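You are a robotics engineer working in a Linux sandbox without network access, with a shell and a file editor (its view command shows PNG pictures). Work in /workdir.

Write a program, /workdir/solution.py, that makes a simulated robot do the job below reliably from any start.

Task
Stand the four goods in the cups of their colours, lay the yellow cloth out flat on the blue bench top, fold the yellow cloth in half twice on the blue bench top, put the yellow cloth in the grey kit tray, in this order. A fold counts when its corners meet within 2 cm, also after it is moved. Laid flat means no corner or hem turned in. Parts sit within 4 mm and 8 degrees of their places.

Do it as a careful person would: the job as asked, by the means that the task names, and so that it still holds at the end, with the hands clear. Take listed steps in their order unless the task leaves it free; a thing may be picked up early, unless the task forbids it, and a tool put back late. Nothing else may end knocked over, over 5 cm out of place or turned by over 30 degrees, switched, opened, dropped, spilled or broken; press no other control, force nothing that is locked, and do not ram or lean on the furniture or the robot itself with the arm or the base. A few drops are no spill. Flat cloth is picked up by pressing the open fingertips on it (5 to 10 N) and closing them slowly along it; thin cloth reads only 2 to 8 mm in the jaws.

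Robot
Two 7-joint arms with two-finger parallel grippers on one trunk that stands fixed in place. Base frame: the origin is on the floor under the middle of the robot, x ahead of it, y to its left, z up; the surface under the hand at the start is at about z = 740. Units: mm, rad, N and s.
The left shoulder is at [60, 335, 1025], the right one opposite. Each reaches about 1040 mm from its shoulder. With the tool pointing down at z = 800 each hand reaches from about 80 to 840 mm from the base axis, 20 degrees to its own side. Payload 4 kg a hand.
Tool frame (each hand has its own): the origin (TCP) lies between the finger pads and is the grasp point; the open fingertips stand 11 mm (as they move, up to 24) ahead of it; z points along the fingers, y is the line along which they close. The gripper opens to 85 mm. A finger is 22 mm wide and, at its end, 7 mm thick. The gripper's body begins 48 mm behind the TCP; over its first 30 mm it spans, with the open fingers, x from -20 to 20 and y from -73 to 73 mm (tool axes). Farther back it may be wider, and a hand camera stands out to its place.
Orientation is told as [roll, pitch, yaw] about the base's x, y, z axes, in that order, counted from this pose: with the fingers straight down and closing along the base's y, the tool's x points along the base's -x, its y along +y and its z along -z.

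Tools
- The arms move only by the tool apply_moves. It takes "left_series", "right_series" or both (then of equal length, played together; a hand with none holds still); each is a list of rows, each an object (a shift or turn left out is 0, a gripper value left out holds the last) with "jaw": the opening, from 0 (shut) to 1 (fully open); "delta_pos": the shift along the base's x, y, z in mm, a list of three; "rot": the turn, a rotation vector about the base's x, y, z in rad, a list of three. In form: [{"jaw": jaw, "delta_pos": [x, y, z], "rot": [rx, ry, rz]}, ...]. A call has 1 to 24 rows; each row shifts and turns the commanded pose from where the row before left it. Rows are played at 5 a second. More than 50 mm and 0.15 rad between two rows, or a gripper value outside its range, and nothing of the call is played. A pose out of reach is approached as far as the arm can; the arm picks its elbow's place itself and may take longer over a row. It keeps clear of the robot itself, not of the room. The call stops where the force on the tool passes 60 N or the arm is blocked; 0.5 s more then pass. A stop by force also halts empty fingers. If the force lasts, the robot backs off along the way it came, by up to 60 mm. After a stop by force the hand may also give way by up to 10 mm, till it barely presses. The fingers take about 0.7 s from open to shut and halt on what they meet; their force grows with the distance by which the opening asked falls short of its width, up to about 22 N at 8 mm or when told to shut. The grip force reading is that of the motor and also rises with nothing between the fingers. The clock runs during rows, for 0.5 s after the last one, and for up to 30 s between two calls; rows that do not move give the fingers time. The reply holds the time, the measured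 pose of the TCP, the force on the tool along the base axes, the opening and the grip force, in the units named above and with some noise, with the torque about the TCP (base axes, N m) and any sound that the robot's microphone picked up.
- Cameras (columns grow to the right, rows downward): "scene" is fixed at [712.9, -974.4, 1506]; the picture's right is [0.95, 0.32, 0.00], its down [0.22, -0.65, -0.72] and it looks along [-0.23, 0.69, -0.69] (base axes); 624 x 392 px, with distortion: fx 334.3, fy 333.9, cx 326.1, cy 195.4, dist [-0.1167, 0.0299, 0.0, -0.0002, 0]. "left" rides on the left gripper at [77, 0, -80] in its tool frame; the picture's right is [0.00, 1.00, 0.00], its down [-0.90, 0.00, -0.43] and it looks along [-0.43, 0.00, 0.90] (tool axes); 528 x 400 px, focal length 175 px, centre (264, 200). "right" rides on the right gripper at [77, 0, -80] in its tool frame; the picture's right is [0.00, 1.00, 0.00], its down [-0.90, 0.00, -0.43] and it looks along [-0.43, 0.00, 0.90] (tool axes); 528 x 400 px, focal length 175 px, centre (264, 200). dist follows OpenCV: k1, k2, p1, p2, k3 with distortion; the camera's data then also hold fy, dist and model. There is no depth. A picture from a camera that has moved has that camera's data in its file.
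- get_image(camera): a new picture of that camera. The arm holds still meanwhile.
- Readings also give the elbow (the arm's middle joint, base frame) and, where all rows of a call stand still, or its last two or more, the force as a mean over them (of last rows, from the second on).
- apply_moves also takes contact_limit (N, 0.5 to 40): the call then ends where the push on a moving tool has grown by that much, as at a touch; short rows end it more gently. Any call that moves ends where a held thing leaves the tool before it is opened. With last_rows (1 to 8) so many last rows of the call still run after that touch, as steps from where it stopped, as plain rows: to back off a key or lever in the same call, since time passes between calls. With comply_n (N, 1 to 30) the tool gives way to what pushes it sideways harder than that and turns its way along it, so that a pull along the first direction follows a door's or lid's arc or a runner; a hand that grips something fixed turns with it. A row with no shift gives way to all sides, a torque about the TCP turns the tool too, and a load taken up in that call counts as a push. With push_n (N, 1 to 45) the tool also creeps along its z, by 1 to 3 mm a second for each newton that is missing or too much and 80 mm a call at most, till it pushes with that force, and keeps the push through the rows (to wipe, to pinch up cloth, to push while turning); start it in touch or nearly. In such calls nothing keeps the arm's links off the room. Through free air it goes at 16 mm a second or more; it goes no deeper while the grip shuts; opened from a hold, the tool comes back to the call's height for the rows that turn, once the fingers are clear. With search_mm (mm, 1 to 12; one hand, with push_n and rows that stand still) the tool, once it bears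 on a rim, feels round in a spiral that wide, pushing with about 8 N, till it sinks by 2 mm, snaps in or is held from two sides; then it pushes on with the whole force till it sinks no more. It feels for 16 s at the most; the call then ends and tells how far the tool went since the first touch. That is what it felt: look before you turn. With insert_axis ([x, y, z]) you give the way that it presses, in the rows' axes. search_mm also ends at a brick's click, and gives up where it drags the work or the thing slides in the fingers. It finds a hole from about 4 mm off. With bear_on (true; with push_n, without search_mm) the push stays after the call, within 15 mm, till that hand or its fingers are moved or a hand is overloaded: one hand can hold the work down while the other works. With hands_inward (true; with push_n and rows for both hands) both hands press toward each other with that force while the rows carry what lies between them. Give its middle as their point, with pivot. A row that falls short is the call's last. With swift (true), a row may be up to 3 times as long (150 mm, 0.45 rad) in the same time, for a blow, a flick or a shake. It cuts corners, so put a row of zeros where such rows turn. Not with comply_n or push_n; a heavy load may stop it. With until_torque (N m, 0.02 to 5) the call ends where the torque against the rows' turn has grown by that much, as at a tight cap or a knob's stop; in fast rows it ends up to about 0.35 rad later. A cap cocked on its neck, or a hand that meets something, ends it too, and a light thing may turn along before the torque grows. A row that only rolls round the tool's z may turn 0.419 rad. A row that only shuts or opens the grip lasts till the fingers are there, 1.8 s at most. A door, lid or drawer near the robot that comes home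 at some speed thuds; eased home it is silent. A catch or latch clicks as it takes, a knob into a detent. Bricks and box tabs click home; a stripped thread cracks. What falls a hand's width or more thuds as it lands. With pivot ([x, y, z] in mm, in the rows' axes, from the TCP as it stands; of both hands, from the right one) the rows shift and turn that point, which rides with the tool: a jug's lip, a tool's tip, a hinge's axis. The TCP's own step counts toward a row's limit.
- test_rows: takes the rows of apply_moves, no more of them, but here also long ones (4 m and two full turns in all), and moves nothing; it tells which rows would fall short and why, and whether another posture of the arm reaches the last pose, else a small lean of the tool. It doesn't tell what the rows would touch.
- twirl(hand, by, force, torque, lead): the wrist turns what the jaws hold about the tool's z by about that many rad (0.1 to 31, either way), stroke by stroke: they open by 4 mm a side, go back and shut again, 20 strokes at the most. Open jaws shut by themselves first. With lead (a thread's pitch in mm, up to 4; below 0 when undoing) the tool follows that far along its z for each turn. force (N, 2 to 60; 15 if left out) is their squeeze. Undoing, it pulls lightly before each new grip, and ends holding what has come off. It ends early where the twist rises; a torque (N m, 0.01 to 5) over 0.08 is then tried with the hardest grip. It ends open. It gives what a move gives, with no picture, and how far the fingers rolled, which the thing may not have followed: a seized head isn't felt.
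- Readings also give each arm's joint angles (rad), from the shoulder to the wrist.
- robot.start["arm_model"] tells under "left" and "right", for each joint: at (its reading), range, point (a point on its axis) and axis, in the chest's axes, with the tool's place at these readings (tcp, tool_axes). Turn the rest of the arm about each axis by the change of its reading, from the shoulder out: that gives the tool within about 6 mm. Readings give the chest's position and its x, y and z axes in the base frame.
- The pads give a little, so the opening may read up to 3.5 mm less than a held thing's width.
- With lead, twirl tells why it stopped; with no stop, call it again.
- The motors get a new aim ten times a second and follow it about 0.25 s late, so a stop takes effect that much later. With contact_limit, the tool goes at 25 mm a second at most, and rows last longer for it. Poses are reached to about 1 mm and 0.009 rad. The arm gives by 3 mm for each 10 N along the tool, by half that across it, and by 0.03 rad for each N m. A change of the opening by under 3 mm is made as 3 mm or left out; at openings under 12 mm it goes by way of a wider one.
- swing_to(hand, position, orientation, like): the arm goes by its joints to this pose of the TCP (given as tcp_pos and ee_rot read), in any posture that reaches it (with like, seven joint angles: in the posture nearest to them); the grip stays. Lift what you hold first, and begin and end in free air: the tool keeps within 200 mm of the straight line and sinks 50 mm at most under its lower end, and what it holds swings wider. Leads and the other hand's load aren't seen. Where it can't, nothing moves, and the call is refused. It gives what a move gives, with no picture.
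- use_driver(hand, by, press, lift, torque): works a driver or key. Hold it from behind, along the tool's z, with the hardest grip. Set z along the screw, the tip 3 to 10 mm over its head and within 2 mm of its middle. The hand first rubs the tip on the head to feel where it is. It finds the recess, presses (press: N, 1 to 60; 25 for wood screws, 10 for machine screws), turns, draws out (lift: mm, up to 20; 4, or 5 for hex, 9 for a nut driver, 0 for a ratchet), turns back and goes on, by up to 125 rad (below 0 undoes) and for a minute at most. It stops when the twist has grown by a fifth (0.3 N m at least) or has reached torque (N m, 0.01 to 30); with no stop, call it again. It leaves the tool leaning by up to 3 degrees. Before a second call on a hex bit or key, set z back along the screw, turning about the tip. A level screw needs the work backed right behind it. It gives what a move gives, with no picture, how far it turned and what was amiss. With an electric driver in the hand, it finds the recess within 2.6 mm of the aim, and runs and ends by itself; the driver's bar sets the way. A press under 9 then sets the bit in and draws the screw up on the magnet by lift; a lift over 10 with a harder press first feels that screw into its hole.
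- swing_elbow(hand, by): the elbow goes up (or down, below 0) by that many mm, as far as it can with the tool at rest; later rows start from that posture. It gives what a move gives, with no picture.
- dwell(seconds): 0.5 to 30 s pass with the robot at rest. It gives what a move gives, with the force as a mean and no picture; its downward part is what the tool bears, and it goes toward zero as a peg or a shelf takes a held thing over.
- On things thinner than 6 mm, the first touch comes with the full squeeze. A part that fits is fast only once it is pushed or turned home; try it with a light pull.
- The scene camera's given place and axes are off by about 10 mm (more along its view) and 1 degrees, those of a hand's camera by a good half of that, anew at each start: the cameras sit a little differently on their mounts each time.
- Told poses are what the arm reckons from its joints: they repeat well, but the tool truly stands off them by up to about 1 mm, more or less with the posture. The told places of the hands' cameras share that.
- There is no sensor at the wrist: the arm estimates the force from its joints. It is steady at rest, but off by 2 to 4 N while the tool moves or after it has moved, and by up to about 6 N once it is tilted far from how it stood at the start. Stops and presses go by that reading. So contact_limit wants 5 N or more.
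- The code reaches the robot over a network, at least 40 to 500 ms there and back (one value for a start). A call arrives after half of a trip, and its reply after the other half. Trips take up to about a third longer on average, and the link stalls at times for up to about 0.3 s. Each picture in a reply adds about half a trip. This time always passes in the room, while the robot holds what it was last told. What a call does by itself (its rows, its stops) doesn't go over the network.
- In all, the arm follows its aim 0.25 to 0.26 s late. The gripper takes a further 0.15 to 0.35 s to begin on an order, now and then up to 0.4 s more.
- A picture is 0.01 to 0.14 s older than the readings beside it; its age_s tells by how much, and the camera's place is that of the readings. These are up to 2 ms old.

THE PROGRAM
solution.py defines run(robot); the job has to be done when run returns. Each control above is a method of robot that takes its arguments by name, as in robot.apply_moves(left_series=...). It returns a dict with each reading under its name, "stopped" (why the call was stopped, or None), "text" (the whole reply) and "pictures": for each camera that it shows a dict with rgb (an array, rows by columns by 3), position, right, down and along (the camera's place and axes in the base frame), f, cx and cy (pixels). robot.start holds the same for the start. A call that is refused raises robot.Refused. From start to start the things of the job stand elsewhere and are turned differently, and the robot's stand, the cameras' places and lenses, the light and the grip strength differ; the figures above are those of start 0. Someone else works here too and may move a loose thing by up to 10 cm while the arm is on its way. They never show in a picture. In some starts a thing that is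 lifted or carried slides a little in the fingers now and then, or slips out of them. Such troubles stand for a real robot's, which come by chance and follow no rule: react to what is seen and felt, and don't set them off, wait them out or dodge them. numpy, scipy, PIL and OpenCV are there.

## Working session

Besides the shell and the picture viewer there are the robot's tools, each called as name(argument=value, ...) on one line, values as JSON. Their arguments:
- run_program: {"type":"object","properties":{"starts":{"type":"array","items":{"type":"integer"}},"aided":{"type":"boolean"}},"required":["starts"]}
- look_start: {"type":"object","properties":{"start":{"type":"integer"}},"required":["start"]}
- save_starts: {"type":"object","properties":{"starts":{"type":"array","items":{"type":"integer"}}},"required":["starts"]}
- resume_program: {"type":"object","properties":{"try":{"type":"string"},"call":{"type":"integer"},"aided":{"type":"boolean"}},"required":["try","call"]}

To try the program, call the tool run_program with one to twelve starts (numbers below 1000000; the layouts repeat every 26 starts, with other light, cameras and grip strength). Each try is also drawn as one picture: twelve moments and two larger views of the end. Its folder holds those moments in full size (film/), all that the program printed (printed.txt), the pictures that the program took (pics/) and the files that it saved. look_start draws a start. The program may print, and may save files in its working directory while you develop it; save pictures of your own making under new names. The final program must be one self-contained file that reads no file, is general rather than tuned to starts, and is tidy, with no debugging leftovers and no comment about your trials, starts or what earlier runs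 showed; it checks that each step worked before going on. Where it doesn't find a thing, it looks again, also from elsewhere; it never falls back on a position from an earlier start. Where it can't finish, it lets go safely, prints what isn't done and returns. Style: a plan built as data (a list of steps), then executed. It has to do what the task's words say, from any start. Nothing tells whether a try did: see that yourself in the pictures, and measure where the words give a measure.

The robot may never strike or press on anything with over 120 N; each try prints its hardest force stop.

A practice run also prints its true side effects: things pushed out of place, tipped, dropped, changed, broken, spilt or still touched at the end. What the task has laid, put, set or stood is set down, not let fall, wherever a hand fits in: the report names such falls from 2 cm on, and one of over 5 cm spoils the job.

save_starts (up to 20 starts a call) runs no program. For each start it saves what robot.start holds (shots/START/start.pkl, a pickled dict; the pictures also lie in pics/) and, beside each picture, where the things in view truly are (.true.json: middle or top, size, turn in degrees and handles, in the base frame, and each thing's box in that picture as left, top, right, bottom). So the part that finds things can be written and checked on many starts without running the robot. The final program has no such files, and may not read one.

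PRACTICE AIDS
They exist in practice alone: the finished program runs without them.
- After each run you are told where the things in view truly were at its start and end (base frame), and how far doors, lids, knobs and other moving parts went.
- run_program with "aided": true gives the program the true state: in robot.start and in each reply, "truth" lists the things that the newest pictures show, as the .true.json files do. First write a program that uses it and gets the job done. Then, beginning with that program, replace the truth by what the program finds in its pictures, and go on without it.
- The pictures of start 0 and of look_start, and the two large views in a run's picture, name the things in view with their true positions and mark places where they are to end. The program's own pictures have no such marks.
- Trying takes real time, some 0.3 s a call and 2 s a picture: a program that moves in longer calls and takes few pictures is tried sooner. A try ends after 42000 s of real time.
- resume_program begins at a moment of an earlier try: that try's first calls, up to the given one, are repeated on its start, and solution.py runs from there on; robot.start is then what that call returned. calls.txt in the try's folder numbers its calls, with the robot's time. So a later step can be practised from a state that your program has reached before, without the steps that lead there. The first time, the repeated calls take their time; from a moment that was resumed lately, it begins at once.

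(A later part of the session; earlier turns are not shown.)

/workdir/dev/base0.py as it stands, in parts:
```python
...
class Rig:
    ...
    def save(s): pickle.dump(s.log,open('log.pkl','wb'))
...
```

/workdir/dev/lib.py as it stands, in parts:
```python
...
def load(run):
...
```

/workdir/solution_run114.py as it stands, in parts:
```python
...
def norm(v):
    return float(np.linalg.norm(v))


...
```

run_program(starts=[225,226,227,228,229,230,231,232,233,234])

```text
start 225: the program ran to its end; ended at 1396 s after 651 calls; force stops 0; side effects: none; picture: runs/114_start225/film.png
truly, at the start (base frame, mm): teal spray bottle middle [418.0, -161.0, 794.0], turned -56.0 degrees; orange keyboard brush middle [799.0, -159.0, 779.0], turned -144.0 degrees; red air blower middle [596.0, -70.0, 796.0], turned -103.0 degrees; purple swab tube middle [596.0, -175.0, 786.0], turned -103.0 degrees; yellow cloth middle [515.0, 73.0, 765.0], its own corners [[482.0, 45.0, 741.0], [582.0, 7.0, 741.0], [504.0, -13.0, 742.0], [533.0, 178.0, 742.0]], 18% lying open; blue bench top top [605.0, -55.0, 740.0], turned -90.0 degrees; grey kit tray top [479.0, -345.0, 744.0], turned -90.0 degrees; grey kit tray middle [515.0, -345.0, 755.0], turned -90.0 degrees
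truly, at the end (base frame, mm): teal spray bottle middle [621.0, -266.0, 798.0], turned -76.0 degrees; orange keyboard brush middle [622.0, -316.0, 783.0], turned 146.0 degrees; red air blower middle [621.0, -370.0, 800.0], turned 67.0 degrees; purple swab tube middle [621.0, -426.0, 790.0], turned -129.0 degrees; yellow cloth middle [494.0, -341.0, 748.0], its own corners [[570.0, -412.0, 747.0], [569.0, -411.0, 745.0], [570.0, -409.0, 754.0], [572.0, -408.0, 752.0]], 26% lying open; blue bench top top [605.0, -55.0, 740.0], turned -90.0 degrees; grey kit tray top [479.0, -345.0, 744.0], turned -90.0 degrees; grey kit tray middle [515.0, -345.0, 755.0], turned -90.0 degrees; red scrap tray middle [585.0, -820.0, 754.0], turned -90.0 degrees
Done: find the bench and the tray (at 20 s).
Done: stand the four goods in their cups (at 185 s).
The cloth needs another try: stopped in row 3 (right hand): the held thing left the tool; the commanded pose is now the measured one.
Done: lay the cloth out flat (at 1092 s).
Done: fold the cloth in half (at 1123 s).
Done: fold the cloth in half again (at 1233 s).
The corners appear 11 mm apart.
Done: see that the corners meet (at 1264 s).
The corners appear 6 mm apart.
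Done: put the cloth in the tray (at 1377 s).
Done: check the tray and stand clear (at 1396 s).

start 226: the program ran to its end; ended at 2817 s after 1321 calls; force stops 0; side effects: none; picture: runs/114_start226/film.png
truly, at the start (base frame, mm): teal spray bottle middle [466.0, 0.0, 794.0], turned 38.0 degrees; orange keyboard brush middle [671.0, -139.0, 779.0], turned 75.0 degrees; red air blower middle [301.0, -126.0, 796.0], turned 85.0 degrees; purple swab tube middle [510.0, -88.0, 786.0], turned -134.0 degrees; yellow cloth middle [399.0, 237.0, 761.0], its own corners [[363.0, 213.0, 741.0], [437.0, 145.0, 741.0], [374.0, 153.0, 741.0], [444.0, 344.0, 743.0]], 22% lying open; blue bench top top [505.0, -5.0, 740.0], turned -90.0 degrees; grey kit tray top [379.0, -295.0, 744.0], turned -90.0 degrees; grey kit tray middle [415.0, -295.0, 755.0], turned -90.0 degrees
truly, at the end (base frame, mm): teal spray bottle middle [522.0, -216.0, 798.0], turned 13.0 degrees; orange keyboard brush middle [521.0, -267.0, 783.0], turned 65.0 degrees; red air blower middle [522.0, -320.0, 800.0], turned 56.0 degrees; purple swab tube middle [520.0, -377.0, 790.0], turned 168.0 degrees; yellow cloth middle [383.0, 160.0, 742.0], its own corners [[246.0, -11.0, 746.0], [531.0, 36.0, 741.0], [527.0, 328.0, 743.0], [222.0, 296.0, 743.0]], 97% lying open; blue bench top top [505.0, -5.0, 740.0], turned -90.0 degrees; grey kit tray top [379.0, -295.0, 744.0], turned -90.0 degrees
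is now the measured one.
The cloth needs another try: right hand out of reach, approached as far as the arm can.
The cloth needs another try: right hand out of reach, approached as far as the arm can.
The cloth needs another try: right hand out of reach, approached as far as the arm can.
The cloth needs another try: right hand out of reach, approached as far as the arm can.
The cloth needs another try: right hand out of reach, approached as far as the arm can.
The cloth needs another try: right hand out of reach, approached as far as the arm can.
The cloth needs another try: right hand out of reach, approached as far as the arm can.
The cloth needs another try: right hand out of reach, approached as far as the arm can.
Could not lay the cloth out flat: the cloth does not lie flat.
The cloth needs another try: right hand out of reach, approached as far as the arm can.
The cloth needs another try: right hand out of reach, approached as far as the arm can.
The cloth needs another try: right hand out of reach, approached as far as the arm can.
The cloth needs another try: right hand out of reach, approached as far as the arm can.
The cloth needs another try: right hand out of reach, approached as far as the arm can.
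The cloth needs another try: right hand out of reach, approached as far as the arm can.
The cloth needs another try: right hand out of reach, approached as far as the arm can.
The cloth needs another try: right hand out of reach, approached as far as the arm can.
Could not lay the cloth out flat: the cloth does not lie flat.
The cloth needs another try: right hand out of reach, approached as far as the arm can.
The cloth needs another try: right hand out of reach, approached as far as the arm can.
The cloth needs another try: right hand out of reach, approached as far as the arm can.
The cloth needs another try: right hand out of reach, approached as far as the arm can.
The cloth needs another try: right hand out of reach, approached as far as the arm can.
The cloth needs another try: right hand out of reach, approached as far as the arm can.
The cloth needs another try: right hand out of reach, approached as far as the arm can.
The cloth needs another try: right hand out of reach, approached as far as the arm can.
Could not lay the cloth out flat: the cloth does not lie flat.
Not done: lay the cloth out flat; fold the cloth in half; fold the cloth in half again; see that the corners meet; put the cloth in the tray; check the tray and stand clear.

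start 227: the program ran to its end; ended at 1541 s after 716 calls; force stops 0; side effects: none; picture: runs/114_start227/film.png
truly, at the start (base frame, mm): teal spray bottle middle [709.0, -114.0, 794.0], turned 84.0 degrees; orange keyboard brush middle [563.0, -12.0, 779.0], turned -163.0 degrees; red air blower middle [535.0, -173.0, 796.0], turned -98.0 degrees; purple swab tube middle [653.0, -39.0, 786.0], turned 87.0 degrees; yellow cloth middle [686.0, 120.0, 763.0], its own corners [[638.0, 102.0, 741.0], [715.0, 33.0, 741.0], [650.0, 37.0, 754.0], [720.0, 251.0, 741.0]], 22% lying open; blue bench top top [705.0, -55.0, 740.0], turned -90.0 degrees; grey kit tray top [579.0, -345.0, 744.0], turned -90.0 degrees; grey kit tray middle [615.0, -345.0, 755.0], turned -90.0 degrees
truly, at the end (base frame, mm): teal spray bottle middle [722.0, -266.0, 798.0], turned 72.0 degrees; orange keyboard brush middle [722.0, -317.0, 783.0], turned 167.0 degrees; red air blower middle [723.0, -368.0, 800.0], turned -120.0 degrees; purple swab tube middle [723.0, -426.0, 790.0], turned 53.0 degrees; yellow cloth middle [590.0, -347.0, 748.0], its own corners [[668.0, -421.0, 751.0], [662.0, -412.0, 752.0], [664.0, -423.0, 748.0], [665.0, -422.0, 750.0]], 26% lying open; blue bench top top [705.0, -55.0, 740.0], turned -90.0 degrees; grey kit tray top [579.0, -345.0, 744.0], turned -90.0 degrees; grey kit tray middle [615.0, -345.0, 755.0], turned -90.0 degrees
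Done: find the bench and the tray (at 19 s).
Done: stand the four goods in their cups (at 150 s).
Done: lay the cloth out flat (at 536 s).
Done: fold the cloth in half (at 563 s).
Done: fold the cloth in half again (at 656 s).
The corners appear 5 mm apart.
Done: see that the corners meet (at 685 s).
The corners appear 31 mm apart.
Could not put the cloth in the tray: the corners do not meet.
Done: lay the cloth out flat (at 1265 s).
Done: fold the cloth in half (at 1296 s).
Done: fold the cloth in half again (at 1390 s).
The corners appear 8 mm apart.
Done: see that the corners meet (at 1420 s).
The corners appear 12 mm apart.
Done: put the cloth in the tray (at 1526 s).
Done: check the tray and stand clear (at 1541 s).

start 228: the program ran to its end; ended at 1049 s after 549 calls; force stops 0; side effects: none; picture: runs/114_start228/film.png
truly, at the start (base frame, mm): teal spray bottle middle [552.0, -98.0, 794.0], turned 58.0 degrees; orange keyboard brush middle [649.0, -198.0, 779.0], turned 40.0 degrees; red air blower middle [716.0, -110.0, 796.0], turned -22.0 degrees; purple swab tube middle [446.0, -132.0, 786.0], turned 47.0 degrees; yellow cloth middle [496.0, 139.0, 764.0], its own corners [[451.0, 137.0, 741.0], [500.0, 55.0, 741.0], [439.0, 90.0, 762.0], [564.0, 252.0, 742.0]], 21% lying open; blue bench top top [605.0, -55.0, 740.0], turned -90.0 degrees; grey kit tray top [479.0, -345.0, 744.0], turned -90.0 degrees; grey kit tray middle [515.0, -345.0, 755.0], turned -90.0 degrees
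truly, at the end (base frame, mm): teal spray bottle middle [622.0, -266.0, 798.0], turned 38.0 degrees; orange keyboard brush middle [622.0, -318.0, 783.0], turned 24.0 degrees; red air blower middle [620.0, -369.0, 800.0], turned 134.0 degrees; purple swab tube middle [621.0, -427.0, 790.0], turned 11.0 degrees; yellow cloth middle [491.0, -344.0, 748.0], its own corners [[568.0, -418.0, 745.0], [566.0, -409.0, 751.0], [565.0, -414.0, 750.0], [567.0, -421.0, 749.0]], 25% lying open; blue bench top top [605.0, -55.0, 740.0], turned -90.0 degrees; grey kit tray top [479.0, -345.0, 744.0], turned -90.0 degrees; grey kit tray middle [515.0, -345.0, 755.0], turned -90.0 degrees; red scrap tray middle [585.0, -820.0, 754.0], turned -90.0 degrees
Done: find the bench and the tray (at 13 s).
Done: stand the four goods in their cups (at 144 s).
Done: lay the cloth out flat (at 356 s).
Done: fold the cloth in half (at 391 s).
Done: fold the cloth in half again (at 497 s).
The corners appear 19 mm apart.
Could not see that the corners meet: the corners do not meet.
Done: lay the cloth out flat (at 761 s).
Done: fold the cloth in half (at 789 s).
Done: fold the cloth in half again (at 895 s).
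The corners appear 10 mm apart.
Done: see that the corners meet (at 921 s).
The corners appear 12 mm apart.
Done: put the cloth in the tray (at 1032 s).
Done: check the tray and stand clear (at 1049 s).

start 229: the program ran to its end; ended at 681 s after 351 calls; force stops 0; side effects: none; picture: runs/114_start229/film.png
truly, at the start (base frame, mm): teal spray bottle middle [700.0, -122.0, 794.0], turned 147.0 degrees; orange keyboard brush middle [503.0, 16.0, 779.0], turned -103.0 degrees; red air blower middle [689.0, 27.0, 796.0], turned -130.0 degrees; purple swab tube middle [636.0, -126.0, 786.0], turned -168.0 degrees; yellow cloth middle [602.0, 119.0, 762.0], its own corners [[570.0, 89.0, 741.0], [669.0, 56.0, 741.0], [557.0, 54.0, 767.0], [622.0, 254.0, 741.0]], 20% lying open; blue bench top top [705.0, -5.0, 740.0], turned -90.0 degrees; grey kit tray top [579.0, -295.0, 744.0], turned -90.0 degrees; grey kit tray middle [615.0, -295.0, 755.0], turned -90.0 degrees
truly, at the end (base frame, mm): teal spray bottle middle [721.0, -216.0, 798.0], turned 139.0 degrees; orange keyboard brush middle [722.0, -266.0, 783.0], turned -135.0 degrees; red air blower middle [721.0, -319.0, 800.0], turned 167.0 degrees; purple swab tube middle [721.0, -377.0, 790.0], turned 135.0 degrees; yellow cloth middle [591.0, -305.0, 748.0], its own corners [[667.0, -377.0, 746.0], [666.0, -373.0, 753.0], [672.0, -372.0, 745.0], [664.0, -381.0, 745.0]], 26% lying open; blue bench top top [705.0, -5.0, 740.0], turned -90.0 degrees; grey kit tray top [579.0, -295.0, 744.0], turned -90.0 degrees; grey kit tray middle [615.0, -295.0, 755.0], turned -90.0 degrees; red scrap tray middle [685.0, -770.0, 754.0], turned -90.0 degrees
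Done: find the bench and the tray (at 21 s).
Done: stand the four goods in their cups (at 160 s).
Done: lay the cloth out flat (at 403 s).
Done: fold the cloth in half (at 437 s).
Done: fold the cloth in half again (at 531 s).
The corners appear 8 mm apart.
Done: see that the corners meet (at 559 s).
The corners appear 12 mm apart.
Done: put the cloth in the tray (at 663 s).
Done: check the tray and stand clear (at 680 s).

start 230: the program ran to its end; ended at 4477 s after 1962 calls; force stops 0; side effects: none; picture: runs/114_start230/film.png
truly, at the start (base frame, mm): teal spray bottle middle [812.0, -75.0, 794.0], turned -102.0 degrees; orange keyboard brush middle [613.0, 81.0, 779.0], turned 65.0 degrees; red air blower middle [604.0, -71.0, 796.0], turned 44.0 degrees; purple swab tube middle [517.0, 5.0, 786.0], turned -179.0 degrees; yellow cloth middle [572.0, 256.0, 760.0], its own corners [[529.0, 252.0, 741.0], [616.0, 208.0, 741.0], [641.0, 169.0, 781.0], [604.0, 389.0, 743.0]], 26% lying open; blue bench top top [655.0, 45.0, 740.0], turned -90.0 degrees; grey kit tray top [529.0, -245.0, 744.0], turned -90.0 degrees; grey kit tray middle [565.0, -245.0, 755.0], turned -90.0 degrees
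truly, at the end (base frame, mm): teal spray bottle middle [671.0, -166.0, 798.0], turned -83.0 degrees; orange keyboard brush middle [672.0, -216.0, 783.0], turned 37.0 degrees; red air blower middle [672.0, -270.0, 800.0], turned -101.0 degrees; purple swab tube middle [672.0, -326.0, 790.0], turned 133.0 degrees; yellow cloth middle [547.0, -246.0, 750.0], its own corners [[611.0, -329.0, 755.0], [613.0, -319.0, 759.0], [616.0, -330.0, 745.0], [614.0, -323.0, 750.0]], 25% lying open; blue bench top top [655.0, 45.0, 740.0], turned -90.0 degrees; grey kit tray top [529.0, -245.0, 744.0], turned -90.0 degrees; grey kit tray middle [565.0, -245.0, 755.0], turned -90.0 degrees; red scrap tray middle [635.0, -720.0, 754.0], turned -90.0 degrees
in half again (at 1036 s).
The corners appear 13 mm apart.
Done: see that the corners meet (at 1067 s).
Could not put the cloth in the tray: stopped in row 11 (left hand): the held thing left the tool; the commanded pose is now the measured one.
Could not put the cloth in the tray: the folds are uneven.
Done: lay the cloth out flat (at 1350 s).
Done: fold the cloth in half (at 1380 s).
Done: fold the cloth in half again (at 1476 s).
The corners appear 19 mm apart.
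Could not see that the corners meet: the corners do not meet.
The cloth needs another try: stopped in row 4 (right hand): the held thing left the tool; the commanded pose is now the measured one.
Done: lay the cloth out flat (at 1748 s).
Done: fold the cloth in half (at 1779 s).
Done: fold the cloth in half again (at 1880 s).
The corners appear 19 mm apart.
Could not see that the corners meet: the corners do not meet.
Done: lay the cloth out flat (at 2036 s).
Done: fold the cloth in half (at 2065 s).
Done: fold the cloth in half again (at 2168 s).
The corners appear 14 mm apart.
Done: see that the corners meet (at 2199 s).
Could not put the cloth in the tray: the folds are uneven.
Done: lay the cloth out flat (at 2454 s).
Done: fold the cloth in half (at 2484 s).
Done: fold the cloth in half again (at 2581 s).
The corners appear 9 mm apart.
Done: see that the corners meet (at 2613 s).
The corners appear 18 mm apart.
Could not put the cloth in the tray: the corners do not meet.
Done: lay the cloth out flat (at 3226 s).
Done: fold the cloth in half (at 3261 s).
Done: fold the cloth in half again (at 3365 s).
The corners appear 0 mm apart.
Done: see that the corners meet (at 3394 s).
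Could not put the cloth in the tray: the folds are uneven.
Done: lay the cloth out flat (at 3640 s).
Done: fold the cloth in half (at 3674 s).
Done: fold the cloth in half again (at 3773 s).
The corners appear 0 mm apart.
Done: see that the corners meet (at 3804 s).
The corners appear 25 mm apart.
Could not put the cloth in the tray: the corners do not meet.
The cloth needs another try: stopped in row 4 (right hand): the held thing left the tool; the commanded pose is now the measured one.
Done: lay the cloth out flat (at 4180 s).
Done: fold the cloth in half (at 4213 s).
Done: fold the cloth in half again (at 4316 s).
The corners appear 15 mm apart.
Done: see that the corners meet (at 4345 s).
The corners appear 17 mm apart.
Done: put the cloth in the tray (at 4457 s).
Done: check the tray and stand clear (at 4477 s).

start 231: the program ran to its end; ended at 2351 s after 1086 calls; force stops 0; side effects: none; picture: runs/114_start231/film.png
truly, at the start (base frame, mm): teal spray bottle middle [598.0, -187.0, 794.0], turned 101.0 degrees; orange keyboard brush middle [448.0, 2.0, 779.0], turned -44.0 degrees; red air blower middle [463.0, -69.0, 796.0], turned 69.0 degrees; purple swab tube middle [518.0, 19.0, 786.0], turned -38.0 degrees; yellow cloth middle [469.0, 121.0, 763.0], its own corners [[434.0, 86.0, 741.0], [513.0, 37.0, 741.0], [439.0, 61.0, 777.0], [493.0, 231.0, 741.0]], 21% lying open; blue bench top top [505.0, -5.0, 740.0], turned -90.0 degrees; grey kit tray top [379.0, -295.0, 744.0], turned -90.0 degrees; grey kit tray middle [415.0, -295.0, 755.0], turned -90.0 degrees
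truly, at the end (base frame, mm): teal spray bottle middle [522.0, -215.0, 798.0], turned 100.0 degrees; orange keyboard brush middle [522.0, -266.0, 783.0], turned 2.0 degrees; red air blower middle [522.0, -319.0, 800.0], turned 49.0 degrees; purple swab tube middle [521.0, -375.0, 790.0], turned -81.0 degrees; yellow cloth middle [387.0, -301.0, 749.0], its own corners [[461.0, -377.0, 746.0], [462.0, -373.0, 745.0], [466.0, -364.0, 758.0], [466.0, -365.0, 756.0]], 26% lying open; blue bench top top [505.0, -5.0, 740.0], turned -90.0 degrees; grey kit tray top [379.0, -295.0, 744.0], turned -90.0 degrees; grey kit tray middle [415.0, -295.0, 755.0], turned -90.0 degrees; red scrap tray middle [485.0, -770.0, 754.0], turned -90.0 degrees
Done: find the bench and the tray (at 14 s).
Done: stand the four goods in their cups (at 133 s).
Done: lay the cloth out flat (at 356 s).
Done: fold the cloth in half (at 384 s).
Done: fold the cloth in half again (at 490 s).
The corners appear 15 mm apart.
Done: see that the corners meet (at 521 s).
The corners appear 23 mm apart.
Could not put the cloth in the tray: the corners do not meet.
Done: lay the cloth out flat (at 824 s).
Done: fold the cloth in half (at 855 s).
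Done: fold the cloth in half again (at 971 s).
The corners appear 9 mm apart.
Done: see that the corners meet (at 1004 s).
Could not put the cloth in the tray: the folds are uneven.
Done: lay the cloth out flat (at 2048 s).
Done: fold the cloth in half (at 2081 s).
Done: fold the cloth in half again (at 2196 s).
The corners appear 15 mm apart.
Done: see that the corners meet (at 2227 s).
The corners appear 16 mm apart.
Done: put the cloth in the tray (at 2337 s).
Done: check the tray and stand clear (at 2351 s).

start 232: the program ran to its end; ended at 1456 s after 679 calls; force stops 0; side effects: none; picture: runs/114_start232/film.png
truly, at the start (base frame, mm): teal spray bottle middle [471.0, -70.0, 794.0], turned -177.0 degrees; orange keyboard brush middle [714.0, -108.0, 779.0], turned 0.0 degrees; red air blower middle [630.0, -66.0, 796.0], turned 92.0 degrees; purple swab tube middle [348.0, -77.0, 786.0], turned -4.0 degrees; yellow cloth middle [514.0, 134.0, 763.0], its own corners [[487.0, 98.0, 741.0], [572.0, 66.0, 741.0], [498.0, 63.0, 767.0], [513.0, 243.0, 744.0]], 20% lying open; blue bench top top [505.0, -5.0, 740.0], turned -90.0 degrees; grey kit tray top [379.0, -295.0, 744.0], turned -90.0 degrees; grey kit tray middle [415.0, -295.0, 755.0], turned -90.0 degrees
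truly, at the end (base frame, mm): teal spray bottle middle [521.0, -217.0, 798.0], turned 164.0 degrees; orange keyboard brush middle [521.0, -268.0, 783.0], turned -91.0 degrees; red air blower middle [521.0, -321.0, 800.0], turned 80.0 degrees; purple swab tube middle [521.0, -377.0, 790.0], turned -24.0 degrees; yellow cloth middle [390.0, -294.0, 749.0], its own corners [[462.0, -370.0, 746.0], [457.0, -352.0, 752.0], [468.0, -368.0, 753.0], [466.0, -367.0, 755.0]], 25% lying open; blue bench top top [505.0, -5.0, 740.0], turned -90.0 degrees; grey kit tray top [379.0, -295.0, 744.0], turned -90.0 degrees; grey kit tray middle [415.0, -295.0, 755.0], turned -90.0 degrees; red scrap tray middle [485.0, -770.0, 754.0], turned -90.0 degrees
Done: find the bench and the tray (at 15 s).
The swab tube needs another try: it slid in the fingers.
Done: stand the four goods in their cups (at 180 s).
Done: lay the cloth out flat (at 526 s).
Done: fold the cloth in half (at 556 s).
Done: fold the cloth in half again (at 689 s).
The corners appear 0 mm apart.
Done: see that the corners meet (at 726 s).
The corners appear 22 mm apart.
Could not put the cloth in the tray: the corners do not meet.
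Done: lay the cloth out flat (at 1150 s).
Done: fold the cloth in half (at 1180 s).
Done: fold the cloth in half again (at 1292 s).
The corners appear 5 mm apart.
Done: see that the corners meet (at 1327 s).
The corners appear 9 mm apart.
Done: put the cloth in the tray (at 1442 s).
Done: check the tray and stand clear (at 1456 s).

start 233: the program ran to its end; ended at 3615 s after 1631 calls; force stops 0; side effects: none; picture: runs/114_start233/film.png
truly, at the start (base frame, mm): teal spray bottle middle [426.0, -55.0, 794.0], turned -140.0 degrees; orange keyboard brush middle [329.0, -99.0, 779.0], turned 132.0 degrees; red air blower middle [557.0, -50.0, 796.0], turned -161.0 degrees; purple swab tube middle [594.0, -117.0, 786.0], turned -71.0 degrees; yellow cloth middle [474.0, 126.0, 760.0], its own corners [[427.0, 109.0, 741.0], [503.0, 40.0, 741.0], [518.0, 88.0, 787.0], [533.0, 276.0, 743.0]], 26% lying open; blue bench top top [505.0, -5.0, 740.0], turned -90.0 degrees; grey kit tray top [379.0, -295.0, 744.0], turned -90.0 degrees; grey kit tray middle [415.0, -295.0, 755.0], turned -90.0 degrees
truly, at the end (base frame, mm): teal spray bottle middle [521.0, -215.0, 798.0], turned -163.0 degrees; orange keyboard brush middle [522.0, -267.0, 783.0], turned 99.0 degrees; red air blower middle [521.0, -319.0, 800.0], turned 171.0 degrees; purple swab tube middle [521.0, -376.0, 790.0], turned -132.0 degrees; yellow cloth middle [392.0, -306.0, 753.0], its own corners [[462.0, -384.0, 759.0], [463.0, -375.0, 761.0], [465.0, -373.0, 748.0], [464.0, -374.0, 755.0]], 23% lying open; blue bench top top [505.0, -5.0, 740.0], turned -90.0 degrees; grey kit tray top [379.0, -295.0, 744.0], turned -90.0 degrees; grey kit tray middle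 [415.0, -295.0, 755.0], turned -90.0 degrees; red scrap tray middle [485.0, -770.0, 754.0], turned -90.0 degrees
Done: find the bench and the tray (at 16 s).
Done: stand the four goods in their cups (at 143 s).
Done: lay the cloth out flat (at 325 s).
Done: fold the cloth in half (at 355 s).
Could not fold the cloth in half again: stopped in row 7 (left hand): the held thing left the tool; the commanded pose is now the measured one.
Could not fold the cloth in half again: the folds are uneven.
Done: lay the cloth out flat (at 715 s).
Done: fold the cloth in half (at 749 s).
Done: fold the cloth in half again (at 862 s).
The corners appear 15 mm apart.
Done: see that the corners meet (at 893 s).
The corners appear 25 mm apart.
Could not put the cloth in the tray: the corners do not meet.
Done: lay the cloth out flat (at 2072 s).
Done: fold the cloth in half (at 2102 s).
Done: fold the cloth in half again (at 2213 s).
The corners appear 22 mm apart.
Could not see that the corners meet: the corners do not meet.
Done: lay the cloth out flat (at 2675 s).
Done: fold the cloth in half (at 2705 s).
Done: fold the cloth in half again (at 2819 s).
The corners appear 9 mm apart.
Done: see that the corners meet (at 2851 s).
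The corners appear 21 mm apart.
Could not put the cloth in the tray: the corners do not meet.
The cloth needs another try: stopped in row 5 (right hand): the held thing left the tool; the commanded pose is now the measured one.
Done: lay the cloth out flat (at 3301 s).
Done: fold the cloth in half (at 3330 s).
Done: fold the cloth in half again (at 3446 s).
The corners appear 12 mm apart.
Done: see that the corners meet (at 3478 s).
The corners appear 11 mm apart.
Done: put the cloth in the tray (at 3602 s).
Done: check the tray and stand clear (at 3615 s).

start 234: the program ran to its end; ended at 1781 s after 834 calls; force stops 0; side effects: none; picture: runs/114_start234/film.png
truly, at the start (base frame, mm): teal spray bottle middle [541.0, -56.0, 794.0], turned -56.0 degrees; orange keyboard brush middle [745.0, -133.0, 779.0], turned 116.0 degrees; red air blower middle [387.0, -106.0, 796.0], turned -158.0 degrees; purple swab tube middle [469.0, -104.0, 786.0], turned 141.0 degrees; yellow cloth middle [554.0, 109.0, 761.0], its own corners [[528.0, 75.0, 741.0], [626.0, 55.0, 741.0], [534.0, 49.0, 741.0], [510.0, 249.0, 741.0]], 24% lying open; blue bench top top [555.0, -55.0, 740.0], turned -90.0 degrees; grey kit tray top [429.0, -345.0, 744.0], turned -90.0 degrees; grey kit tray middle [465.0, -345.0, 755.0], turned -90.0 degrees
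truly, at the end (base frame, mm): teal spray bottle middle [571.0, -266.0, 798.0], turned -92.0 degrees; orange keyboard brush middle [570.0, -315.0, 783.0], turned 148.0 degrees; red air blower middle [571.0, -370.0, 800.0], turned 2.0 degrees; purple swab tube middle [571.0, -427.0, 790.0], turned 147.0 degrees; yellow cloth middle [440.0, -348.0, 748.0], its own corners [[507.0, -422.0, 752.0], [508.0, -421.0, 750.0], [511.0, -432.0, 747.0], [517.0, -422.0, 745.0]], 27% lying open; blue bench top top [555.0, -55.0, 740.0], turned -90.0 degrees; grey kit tray top [429.0, -345.0, 744.0], turned -90.0 degrees; grey kit tray middle [465.0, -345.0, 755.0], turned -90.0 degrees; red scrap tray middle [535.0, -820.0, 754.0], turned -90.0 degrees
Done: find the bench and the tray (at 20 s).
The spray bottle needs another try: stopped in row 3 (right hand): the held thing left the tool; the commanded pose is now the measured one.
Done: stand the four goods in their cups (at 224 s).
Done: lay the cloth out flat (at 803 s).
Done: fold the cloth in half (at 835 s).
Done: fold the cloth in half again (at 951 s).
The corners appear 11 mm apart.
Done: see that the corners meet (at 988 s).
The corners appear 22 mm apart.
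Could not put the cloth in the tray: the corners do not meet.
Done: lay the cloth out flat (at 1477 s).
Done: fold the cloth in half (at 1506 s).
Done: fold the cloth in half again (at 1617 s).
The corners appear 0 mm apart.
Done: see that the corners meet (at 1656 s).
The corners appear 12 mm apart.
Done: put the cloth in the tray (at 1768 s).
Done: check the tray and stand clear (at 1781 s).
```

```bash
cd /workdir; python3 - <<'E'
import numpy as np
C={225:[[570,-412,747],[569,-411,745],[570,-409,754],[572,-408,752]],
227:[[668,-421,751],[662,-412,752],[664,-423,748],[665,-422,750]],
228:[[568,-418,745],[566,-409,751],[565,-414,750],[567,-421,749]],
229:[[667,-377,746],[666,-373,753],[672,-372,745],[664,-381,745]],
230:[[611,-329,755],[613,-319,759],[616,-330,745],[614,-323,750]],
231:[[461,-377,746],[462,-373,745],[466,-364,758],[466,-365,756]],
232:[[462,-370,746],[457,-352,752],[468,-368,753],[466,-367,755]],
233:[[462,-384,759],[463,-375,761],[465,-373,748],[464,-374,755]],
234:[[507,-422,752],[508,-421,750],[511,-432,747],[517,-422,745]]}
for k,c in C.items():
    c=np.array(c,float); print(k,'3D %.1f'%np.linalg.norm(c[:,None]-c,axis=2).max(),'2D %.1f'%np.linalg.norm((c[:,None]-c)[...,:2],axis=2).max())
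E
uniq -c runs/114_start226/printed.txt | head -24 | cut -c1-150; head -8 runs/114_start230/printed.txt | cut -c1-150; grep -n -i -m3 "reach" runs/114_start226/calls.txt | cut -c1-200; tail -22 runs/114_start226/calls.txt | cut -c1-170
```

```text
225 3D 9.3 2D 4.5
227 3D 11.9 2D 11.2
228 3D 12.2 2D 12.0
229 3D 12.0 2D 12.0
230 3D 18.1 2D 11.4
231 3D 18.4 2D 13.9
232 3D 19.6 2D 19.4
233 3D 15.8 2D 11.4
234 3D 12.2 2D 11.7
      1 Done: find the bench and the tray (at 14 s).
      1 The air blower needs another try: stopped in row 5 (right hand): the held thing left the tool; the commanded pose is now the measured one.
      1 Done: stand the four goods in their cups (at 179 s).
      1 Done: lay the cloth out flat (at 337 s).
      1 Done: fold the cloth in half (at 366 s).
      1 Done: fold the cloth in half again (at 485 s).
      1 The corners appear 18 mm apart.
      1 Could not see that the corners meet: the corners do not meet.
      1 Done: lay the cloth out flat (at 688 s).
      1 Done: fold the cloth in half (at 716 s).
      1 Done: fold the cloth in half again (at 839 s).
      1 The corners appear 17 mm apart.
      1 Could not see that the corners meet: the corners do not meet.
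      1 Done: lay the cloth out flat (at 1027 s).
      1 Done: fold the cloth in half (at 1058 s).
      1 Done: fold the cloth in half again (at 1171 s).
      1 The corners appear 16 mm apart.
      1 Could not see that the corners meet: the corners do not meet.
      1 The cloth needs another try: stopped in row 16 (left hand): the held thing left the tool; the commanded pose is now the measured one.
      8 The cloth needs another try: right hand out of reach, approached as far as the arm can.
      1 Could not lay the cloth out flat: the cloth does not lie flat.
      8 The cloth needs another try: right hand out of reach, approached as far as the arm can.
      1 Could not lay the cloth out flat: the cloth does not lie flat.
      8 The cloth needs another try: right hand out of reach, approached as far as the arm can.
Done: find the bench and the tray (at 17 s).
Done: stand the four goods in their cups (at 202 s).
Done: lay the cloth out flat (at 384 s).
Done: fold the cloth in half (at 414 s).
Done: fold the cloth in half again (at 526 s).
The corners appear 21 mm apart.
Could not see that the corners meet: the corners do not meet.
Done: lay the cloth out flat (at 904 s).
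1300 2797.0 s apply_moves
1301 2797.9 s apply_moves
1302 2798.9 s apply_moves
1303 2799.8 s apply_moves
1304 2800.8 s swing_elbow
1305 2802.0 s apply_moves
1306 2802.9 s apply_moves
1307 2803.8 s apply_moves
1308 2804.7 s apply_moves
1309 2805.7 s swing_elbow
1310 2806.8 s apply_moves
1311 2807.7 s apply_moves
1312 2808.7 s apply_moves
1313 2809.5 s apply_moves
1314 2810.5 s swing_elbow
1315 2811.6 s apply_moves
1316 2812.5 s apply_moves
1317 2813.4 s apply_moves
1318 2814.4 s swing_elbow
1319 2815.5 s apply_moves
1320 2816.4 s apply_moves
1321 2817.4 s apply_moves
```

View /workdir/runs/114_start226/film.png

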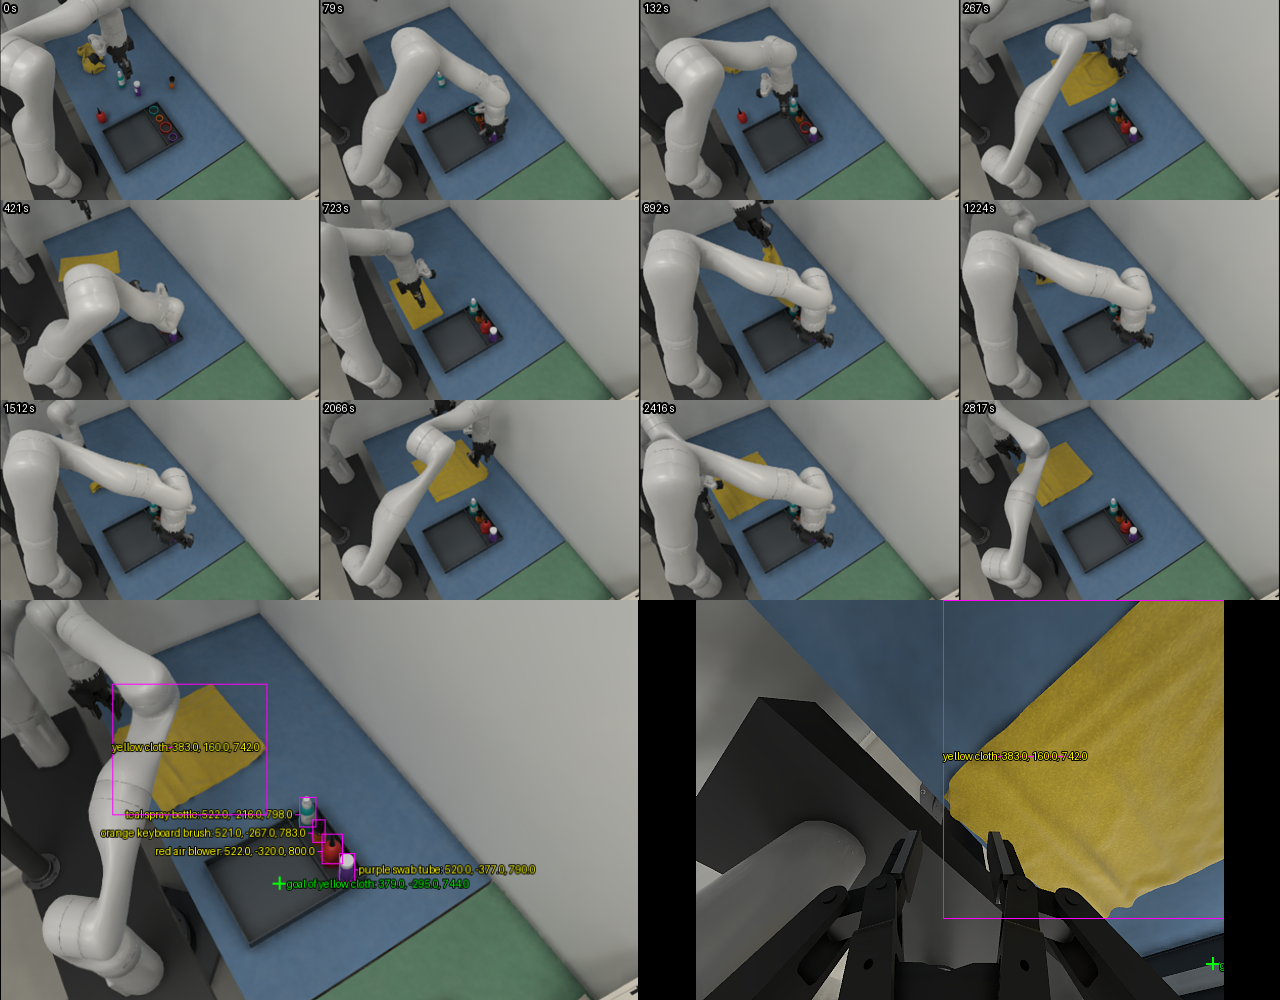

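```bash
cd /workdir; python3 - <<'E'
from PIL import Image, ImageDraw
S=[225,227,228,229,230,231,232,233,234]; M=Image.new('RGB',(3*528,3*400))
for i,s in enumerate(S):
    im=Image.open(f'runs/114_start{s}/film.png').crop((696,600,1224,1000)); ImageDraw.Draw(im).text((4,4),str(s)); M.paste(im,(i%3*528,i//3*400))
M.save('view/a.png')
import glob,json
for f in sorted(glob.glob('runs/114_start226/pics/*.json'),key=lambda f:int(f.split('/')[-1].split('_')[0]))[-3:]:
    j=json.load(open(f)); print(f[-16:],j.get('position'),j.get('along'))
E
ls runs/114_start226/film | tail -4; grep -n get_image runs/114_start226/calls.txt | tail -1; n=$(grep -n get_image runs/114_start226/calls.txt | tail -1 | cut -d: -f1); sed -n "$n,$((n+22))p" runs/114_start226/calls.txt | tr '\n' '|'; echo; sed -n '/^class Job/,/^def /p' solution.py | sed -n '28,215p'; grep -n -A14 "^def free_hands\|^def park" solution.py | cut -d- -f2-
```

```text
s/1238_left.json [474.0, 129.7, 1159.5] [-0.4301, -0.0033, -0.9028]
s/1240_left.json [442.6, 207.3, 978.9] [-0.4326, 0.0034, -0.9016]
s/1253_left.json [473.8, 121.4, 1160.4] [-0.4261, -0.0009, -0.9047]
08_1512s.png
09_2066s.png
10_2416s.png
11_2817s.png
1179:1179 2663.8 s get_image
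1179 2663.8 s get_image|1180 2664.9 s apply_moves|1181 2667.3 s swing_elbow|1182 2671.3 s apply_moves|1183 2672.5 s swing_elbow|1184 2673.8 s apply_moves|1185 2676.5 s apply_moves|1186 2677.8 s apply_moves|1187 2680.2 s apply_moves|1188 2681.7 s apply_moves|1189 2685.9 s apply_moves|1190 2688.4 s apply_moves|1191 2689.6 s swing_elbow|1192 2690.7 s apply_moves|1193 2691.7 s apply_moves|1194 2692.6 s apply_moves|1195 2693.5 s apply_moves|1196 2694.5 s swing_elbow|1197 2695.6 s apply_moves|1198 2696.4 s apply_moves|1199 2697.4 s apply_moves|1200 2698.4 s apply_moves|1201 2699.4 s swing_elbow|
        picture = self.robot.get_image(camera=hand)["pictures"][hand]
        self.views = self.views[-15:] + [View(hand, self.cameras[hand], picture, self.arms.pos(hand))]
        return self.views[-1]

    def pose(self, hand):
        return Pose(self.arms.pos(hand), self.arms.rot(hand), self.arms.opening(hand))

    def go(self, *legs, **options):
        """Move, and treat any stop as trouble."""
        stopped = self.arms.move(*legs, **options)
        if stopped:
            raise Trouble(stopped)

    def draw_back(self, leg):
        """Move open hands off the cloth; that it leaves them on the way is no trouble."""
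        if self.arms.move(leg):
            self.go(leg)

    def rise(self, hand):
        """A leg straight up to where the hand passes over all goods, if it is not there yet."""
        here = self.pose(hand)
        return {hand: Pose(at(here.pos, max(here.pos[2], above(here).pos[2])))}

    def travel(self, hand, goal):
        """Legs that take the empty hand over everything to a pose above the goods."""
        start = self.rise(hand)[hand].pos
        path = self.arms.trace([{hand: Pose(start)}, {hand: goal}])[hand]
        lowest = min(hand_corners(pose._replace(jaw=goal.jaw))[:, 2].min()
                     for pose in path if pose.pos[2] > start[2] - 1 or pose.jaw is not None)
        extra = UP * max(0.0, TRAVEL_Z - 5 - lowest)
        return [{hand: Pose(start + extra)}, {hand: goal._replace(pos=goal.pos + extra)}, {hand: goal}]

    def shift(self, goals):
        """Take both hands over the goods to their goals: together, or in turn if that keeps the arms apart."""
        def gap(legs):
            path = self.arms.trace(legs)
            return min(15.0, *(arm_gap(dict(zip(HANDS, poses))) for poses in zip(path["left"][1:], path["right"][1:])))

        rise = {**self.rise("left"), **self.rise("right")}
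        orders = [[goals]] + [[{hand: goals[hand]} for hand in order] for order in itertools.permutations(HANDS)]
        self.go(*max(([rise] + legs for legs in orders), key=gap), {})

    def unwind(self):
        """Lift each empty hand whose arm has fallen short of a pose, been blocked or become contorted,
        and swing that arm to an easy posture."""
        for hand in sorted(self.arms.cramped):
            self.arms.move({hand: Pose(at(self.arms.pos(hand), max(self.arms.pos(hand)[2], TRAVEL_Z + 80)))})
            if self.arms.pos(hand)[2] > TRAVEL_Z + 60:
                with contextlib.suppress(Trouble):
                    self.arms.call("swing_to", hand=hand, position=[470.0, 290.0 * SIDE[hand], 1040.0],
                                   orientation=[0.0, 0.0, 1.2 * SIDE[hand]], like=[0.0, 0.3, 0.0, 1.5, 0.0, 1.3, 1.9])
        self.arms.cramped.clear()

    def look_from(self, hand, pose):
        self.go(*self.travel(hand, pose), {})
        return self.look(hand)

    def wall_gap(self, pose):
        """The least distance from the hand to the walls behind and left of the bench."""
        return float(self.bench.margins(hand_corners(pose))[:, [1, 3]].min())

    def obstacles(self, without=None):
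        """Points on the tray and on the goods."""
        ahead, left = (np.linspace(-half, half, int(half / 4)) for half in TRAY_HALF)
        rim = [self.tray.point(u, v) for u in ahead for v in left[[0, -1]]]
        rim += [self.tray.point(u, v) for u in (ahead[0], CUP_ROW - 35, ahead[-1]) for v in left]
        cups = [self.tray.cup(colour) + (radius + 2) * circle(16) for colour, (_, radius) in CUPS.items()]
        goods = [placing.cloud() for colour, placing in self.goods.items() if colour != without]
        return np.concatenate([at(rim, TRAY_RIM_Z), at(np.concatenate(cups), CUP_RIM_Z)] + goods)

    def resting(self, hand):
        """A pose high up at the hand's own side, out of the other hand's way."""
        y = min(self.bench.left - 190, 340.0) if hand == "left" else -400.0
        return Pose(np.array([400.0, y, 1080.0]), tool(SIDE[hand] * 1.2), JAW_MAX)


def viewpoint(hand, xy, z, yaw, pitch=0.0):
1936:def park(job):
    job.shift(PARKED)


def with_parked(poses, *later):
    """These poses, and for a hand that has none a place out of the other's way, also at its later poses."""
    def gap(parked):
        return min(70.0, *(arm_gap({**parked, **each}) for low in (poses, *later) for each in (low, hovering(low))))

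    places = [{hand: PARKED[hand]._replace(pos=PARKED[hand].pos + retreat)}
              for hand in HANDS if hand not in poses for retreat in RETREATS[hand]]
    return {**max(places, key=gap, default={}), **poses}


def lower_hands(job, poses):
-
2012:def free_hands(job):
    """Set down whatever cloth the hands still hold, where the bench is clear, and open them."""
    hands = holding(job)
    empty = [hand for hand in HANDS if hand not in hands]
    if empty:
        job.arms.move({hand: Pose(jaw=45.0) for hand in empty}, {}, {hand: job.rise(hand)[hand] for hand in empty})
    if hands:
        job.arms.move({"left": Pose(), **{hand: PARKED[hand] for hand in empty}})
        hold = Hold({hand: Grip(job.arms.tip(hand)[:2], yaw_of(job.arms.rot(hand)), 0.0, splay=0.15) for hand in hands})
        height = max(job.arms.tip(hands[0])[2] - BENCH_Z, 250.0 * job.overhang)
        if height > 70:
            lay = plan_landings(job, [np.pi / 2], 200, 300, height, [300], [1])[0]
            stops = [Stop(hold.middle, height, 0.0)] + lay.stops
            job.arms.move(*(hold.leg(stop._replace(heading=hold.heading)) for stop in stops))
        with contextlib.suppress(Trouble):
```

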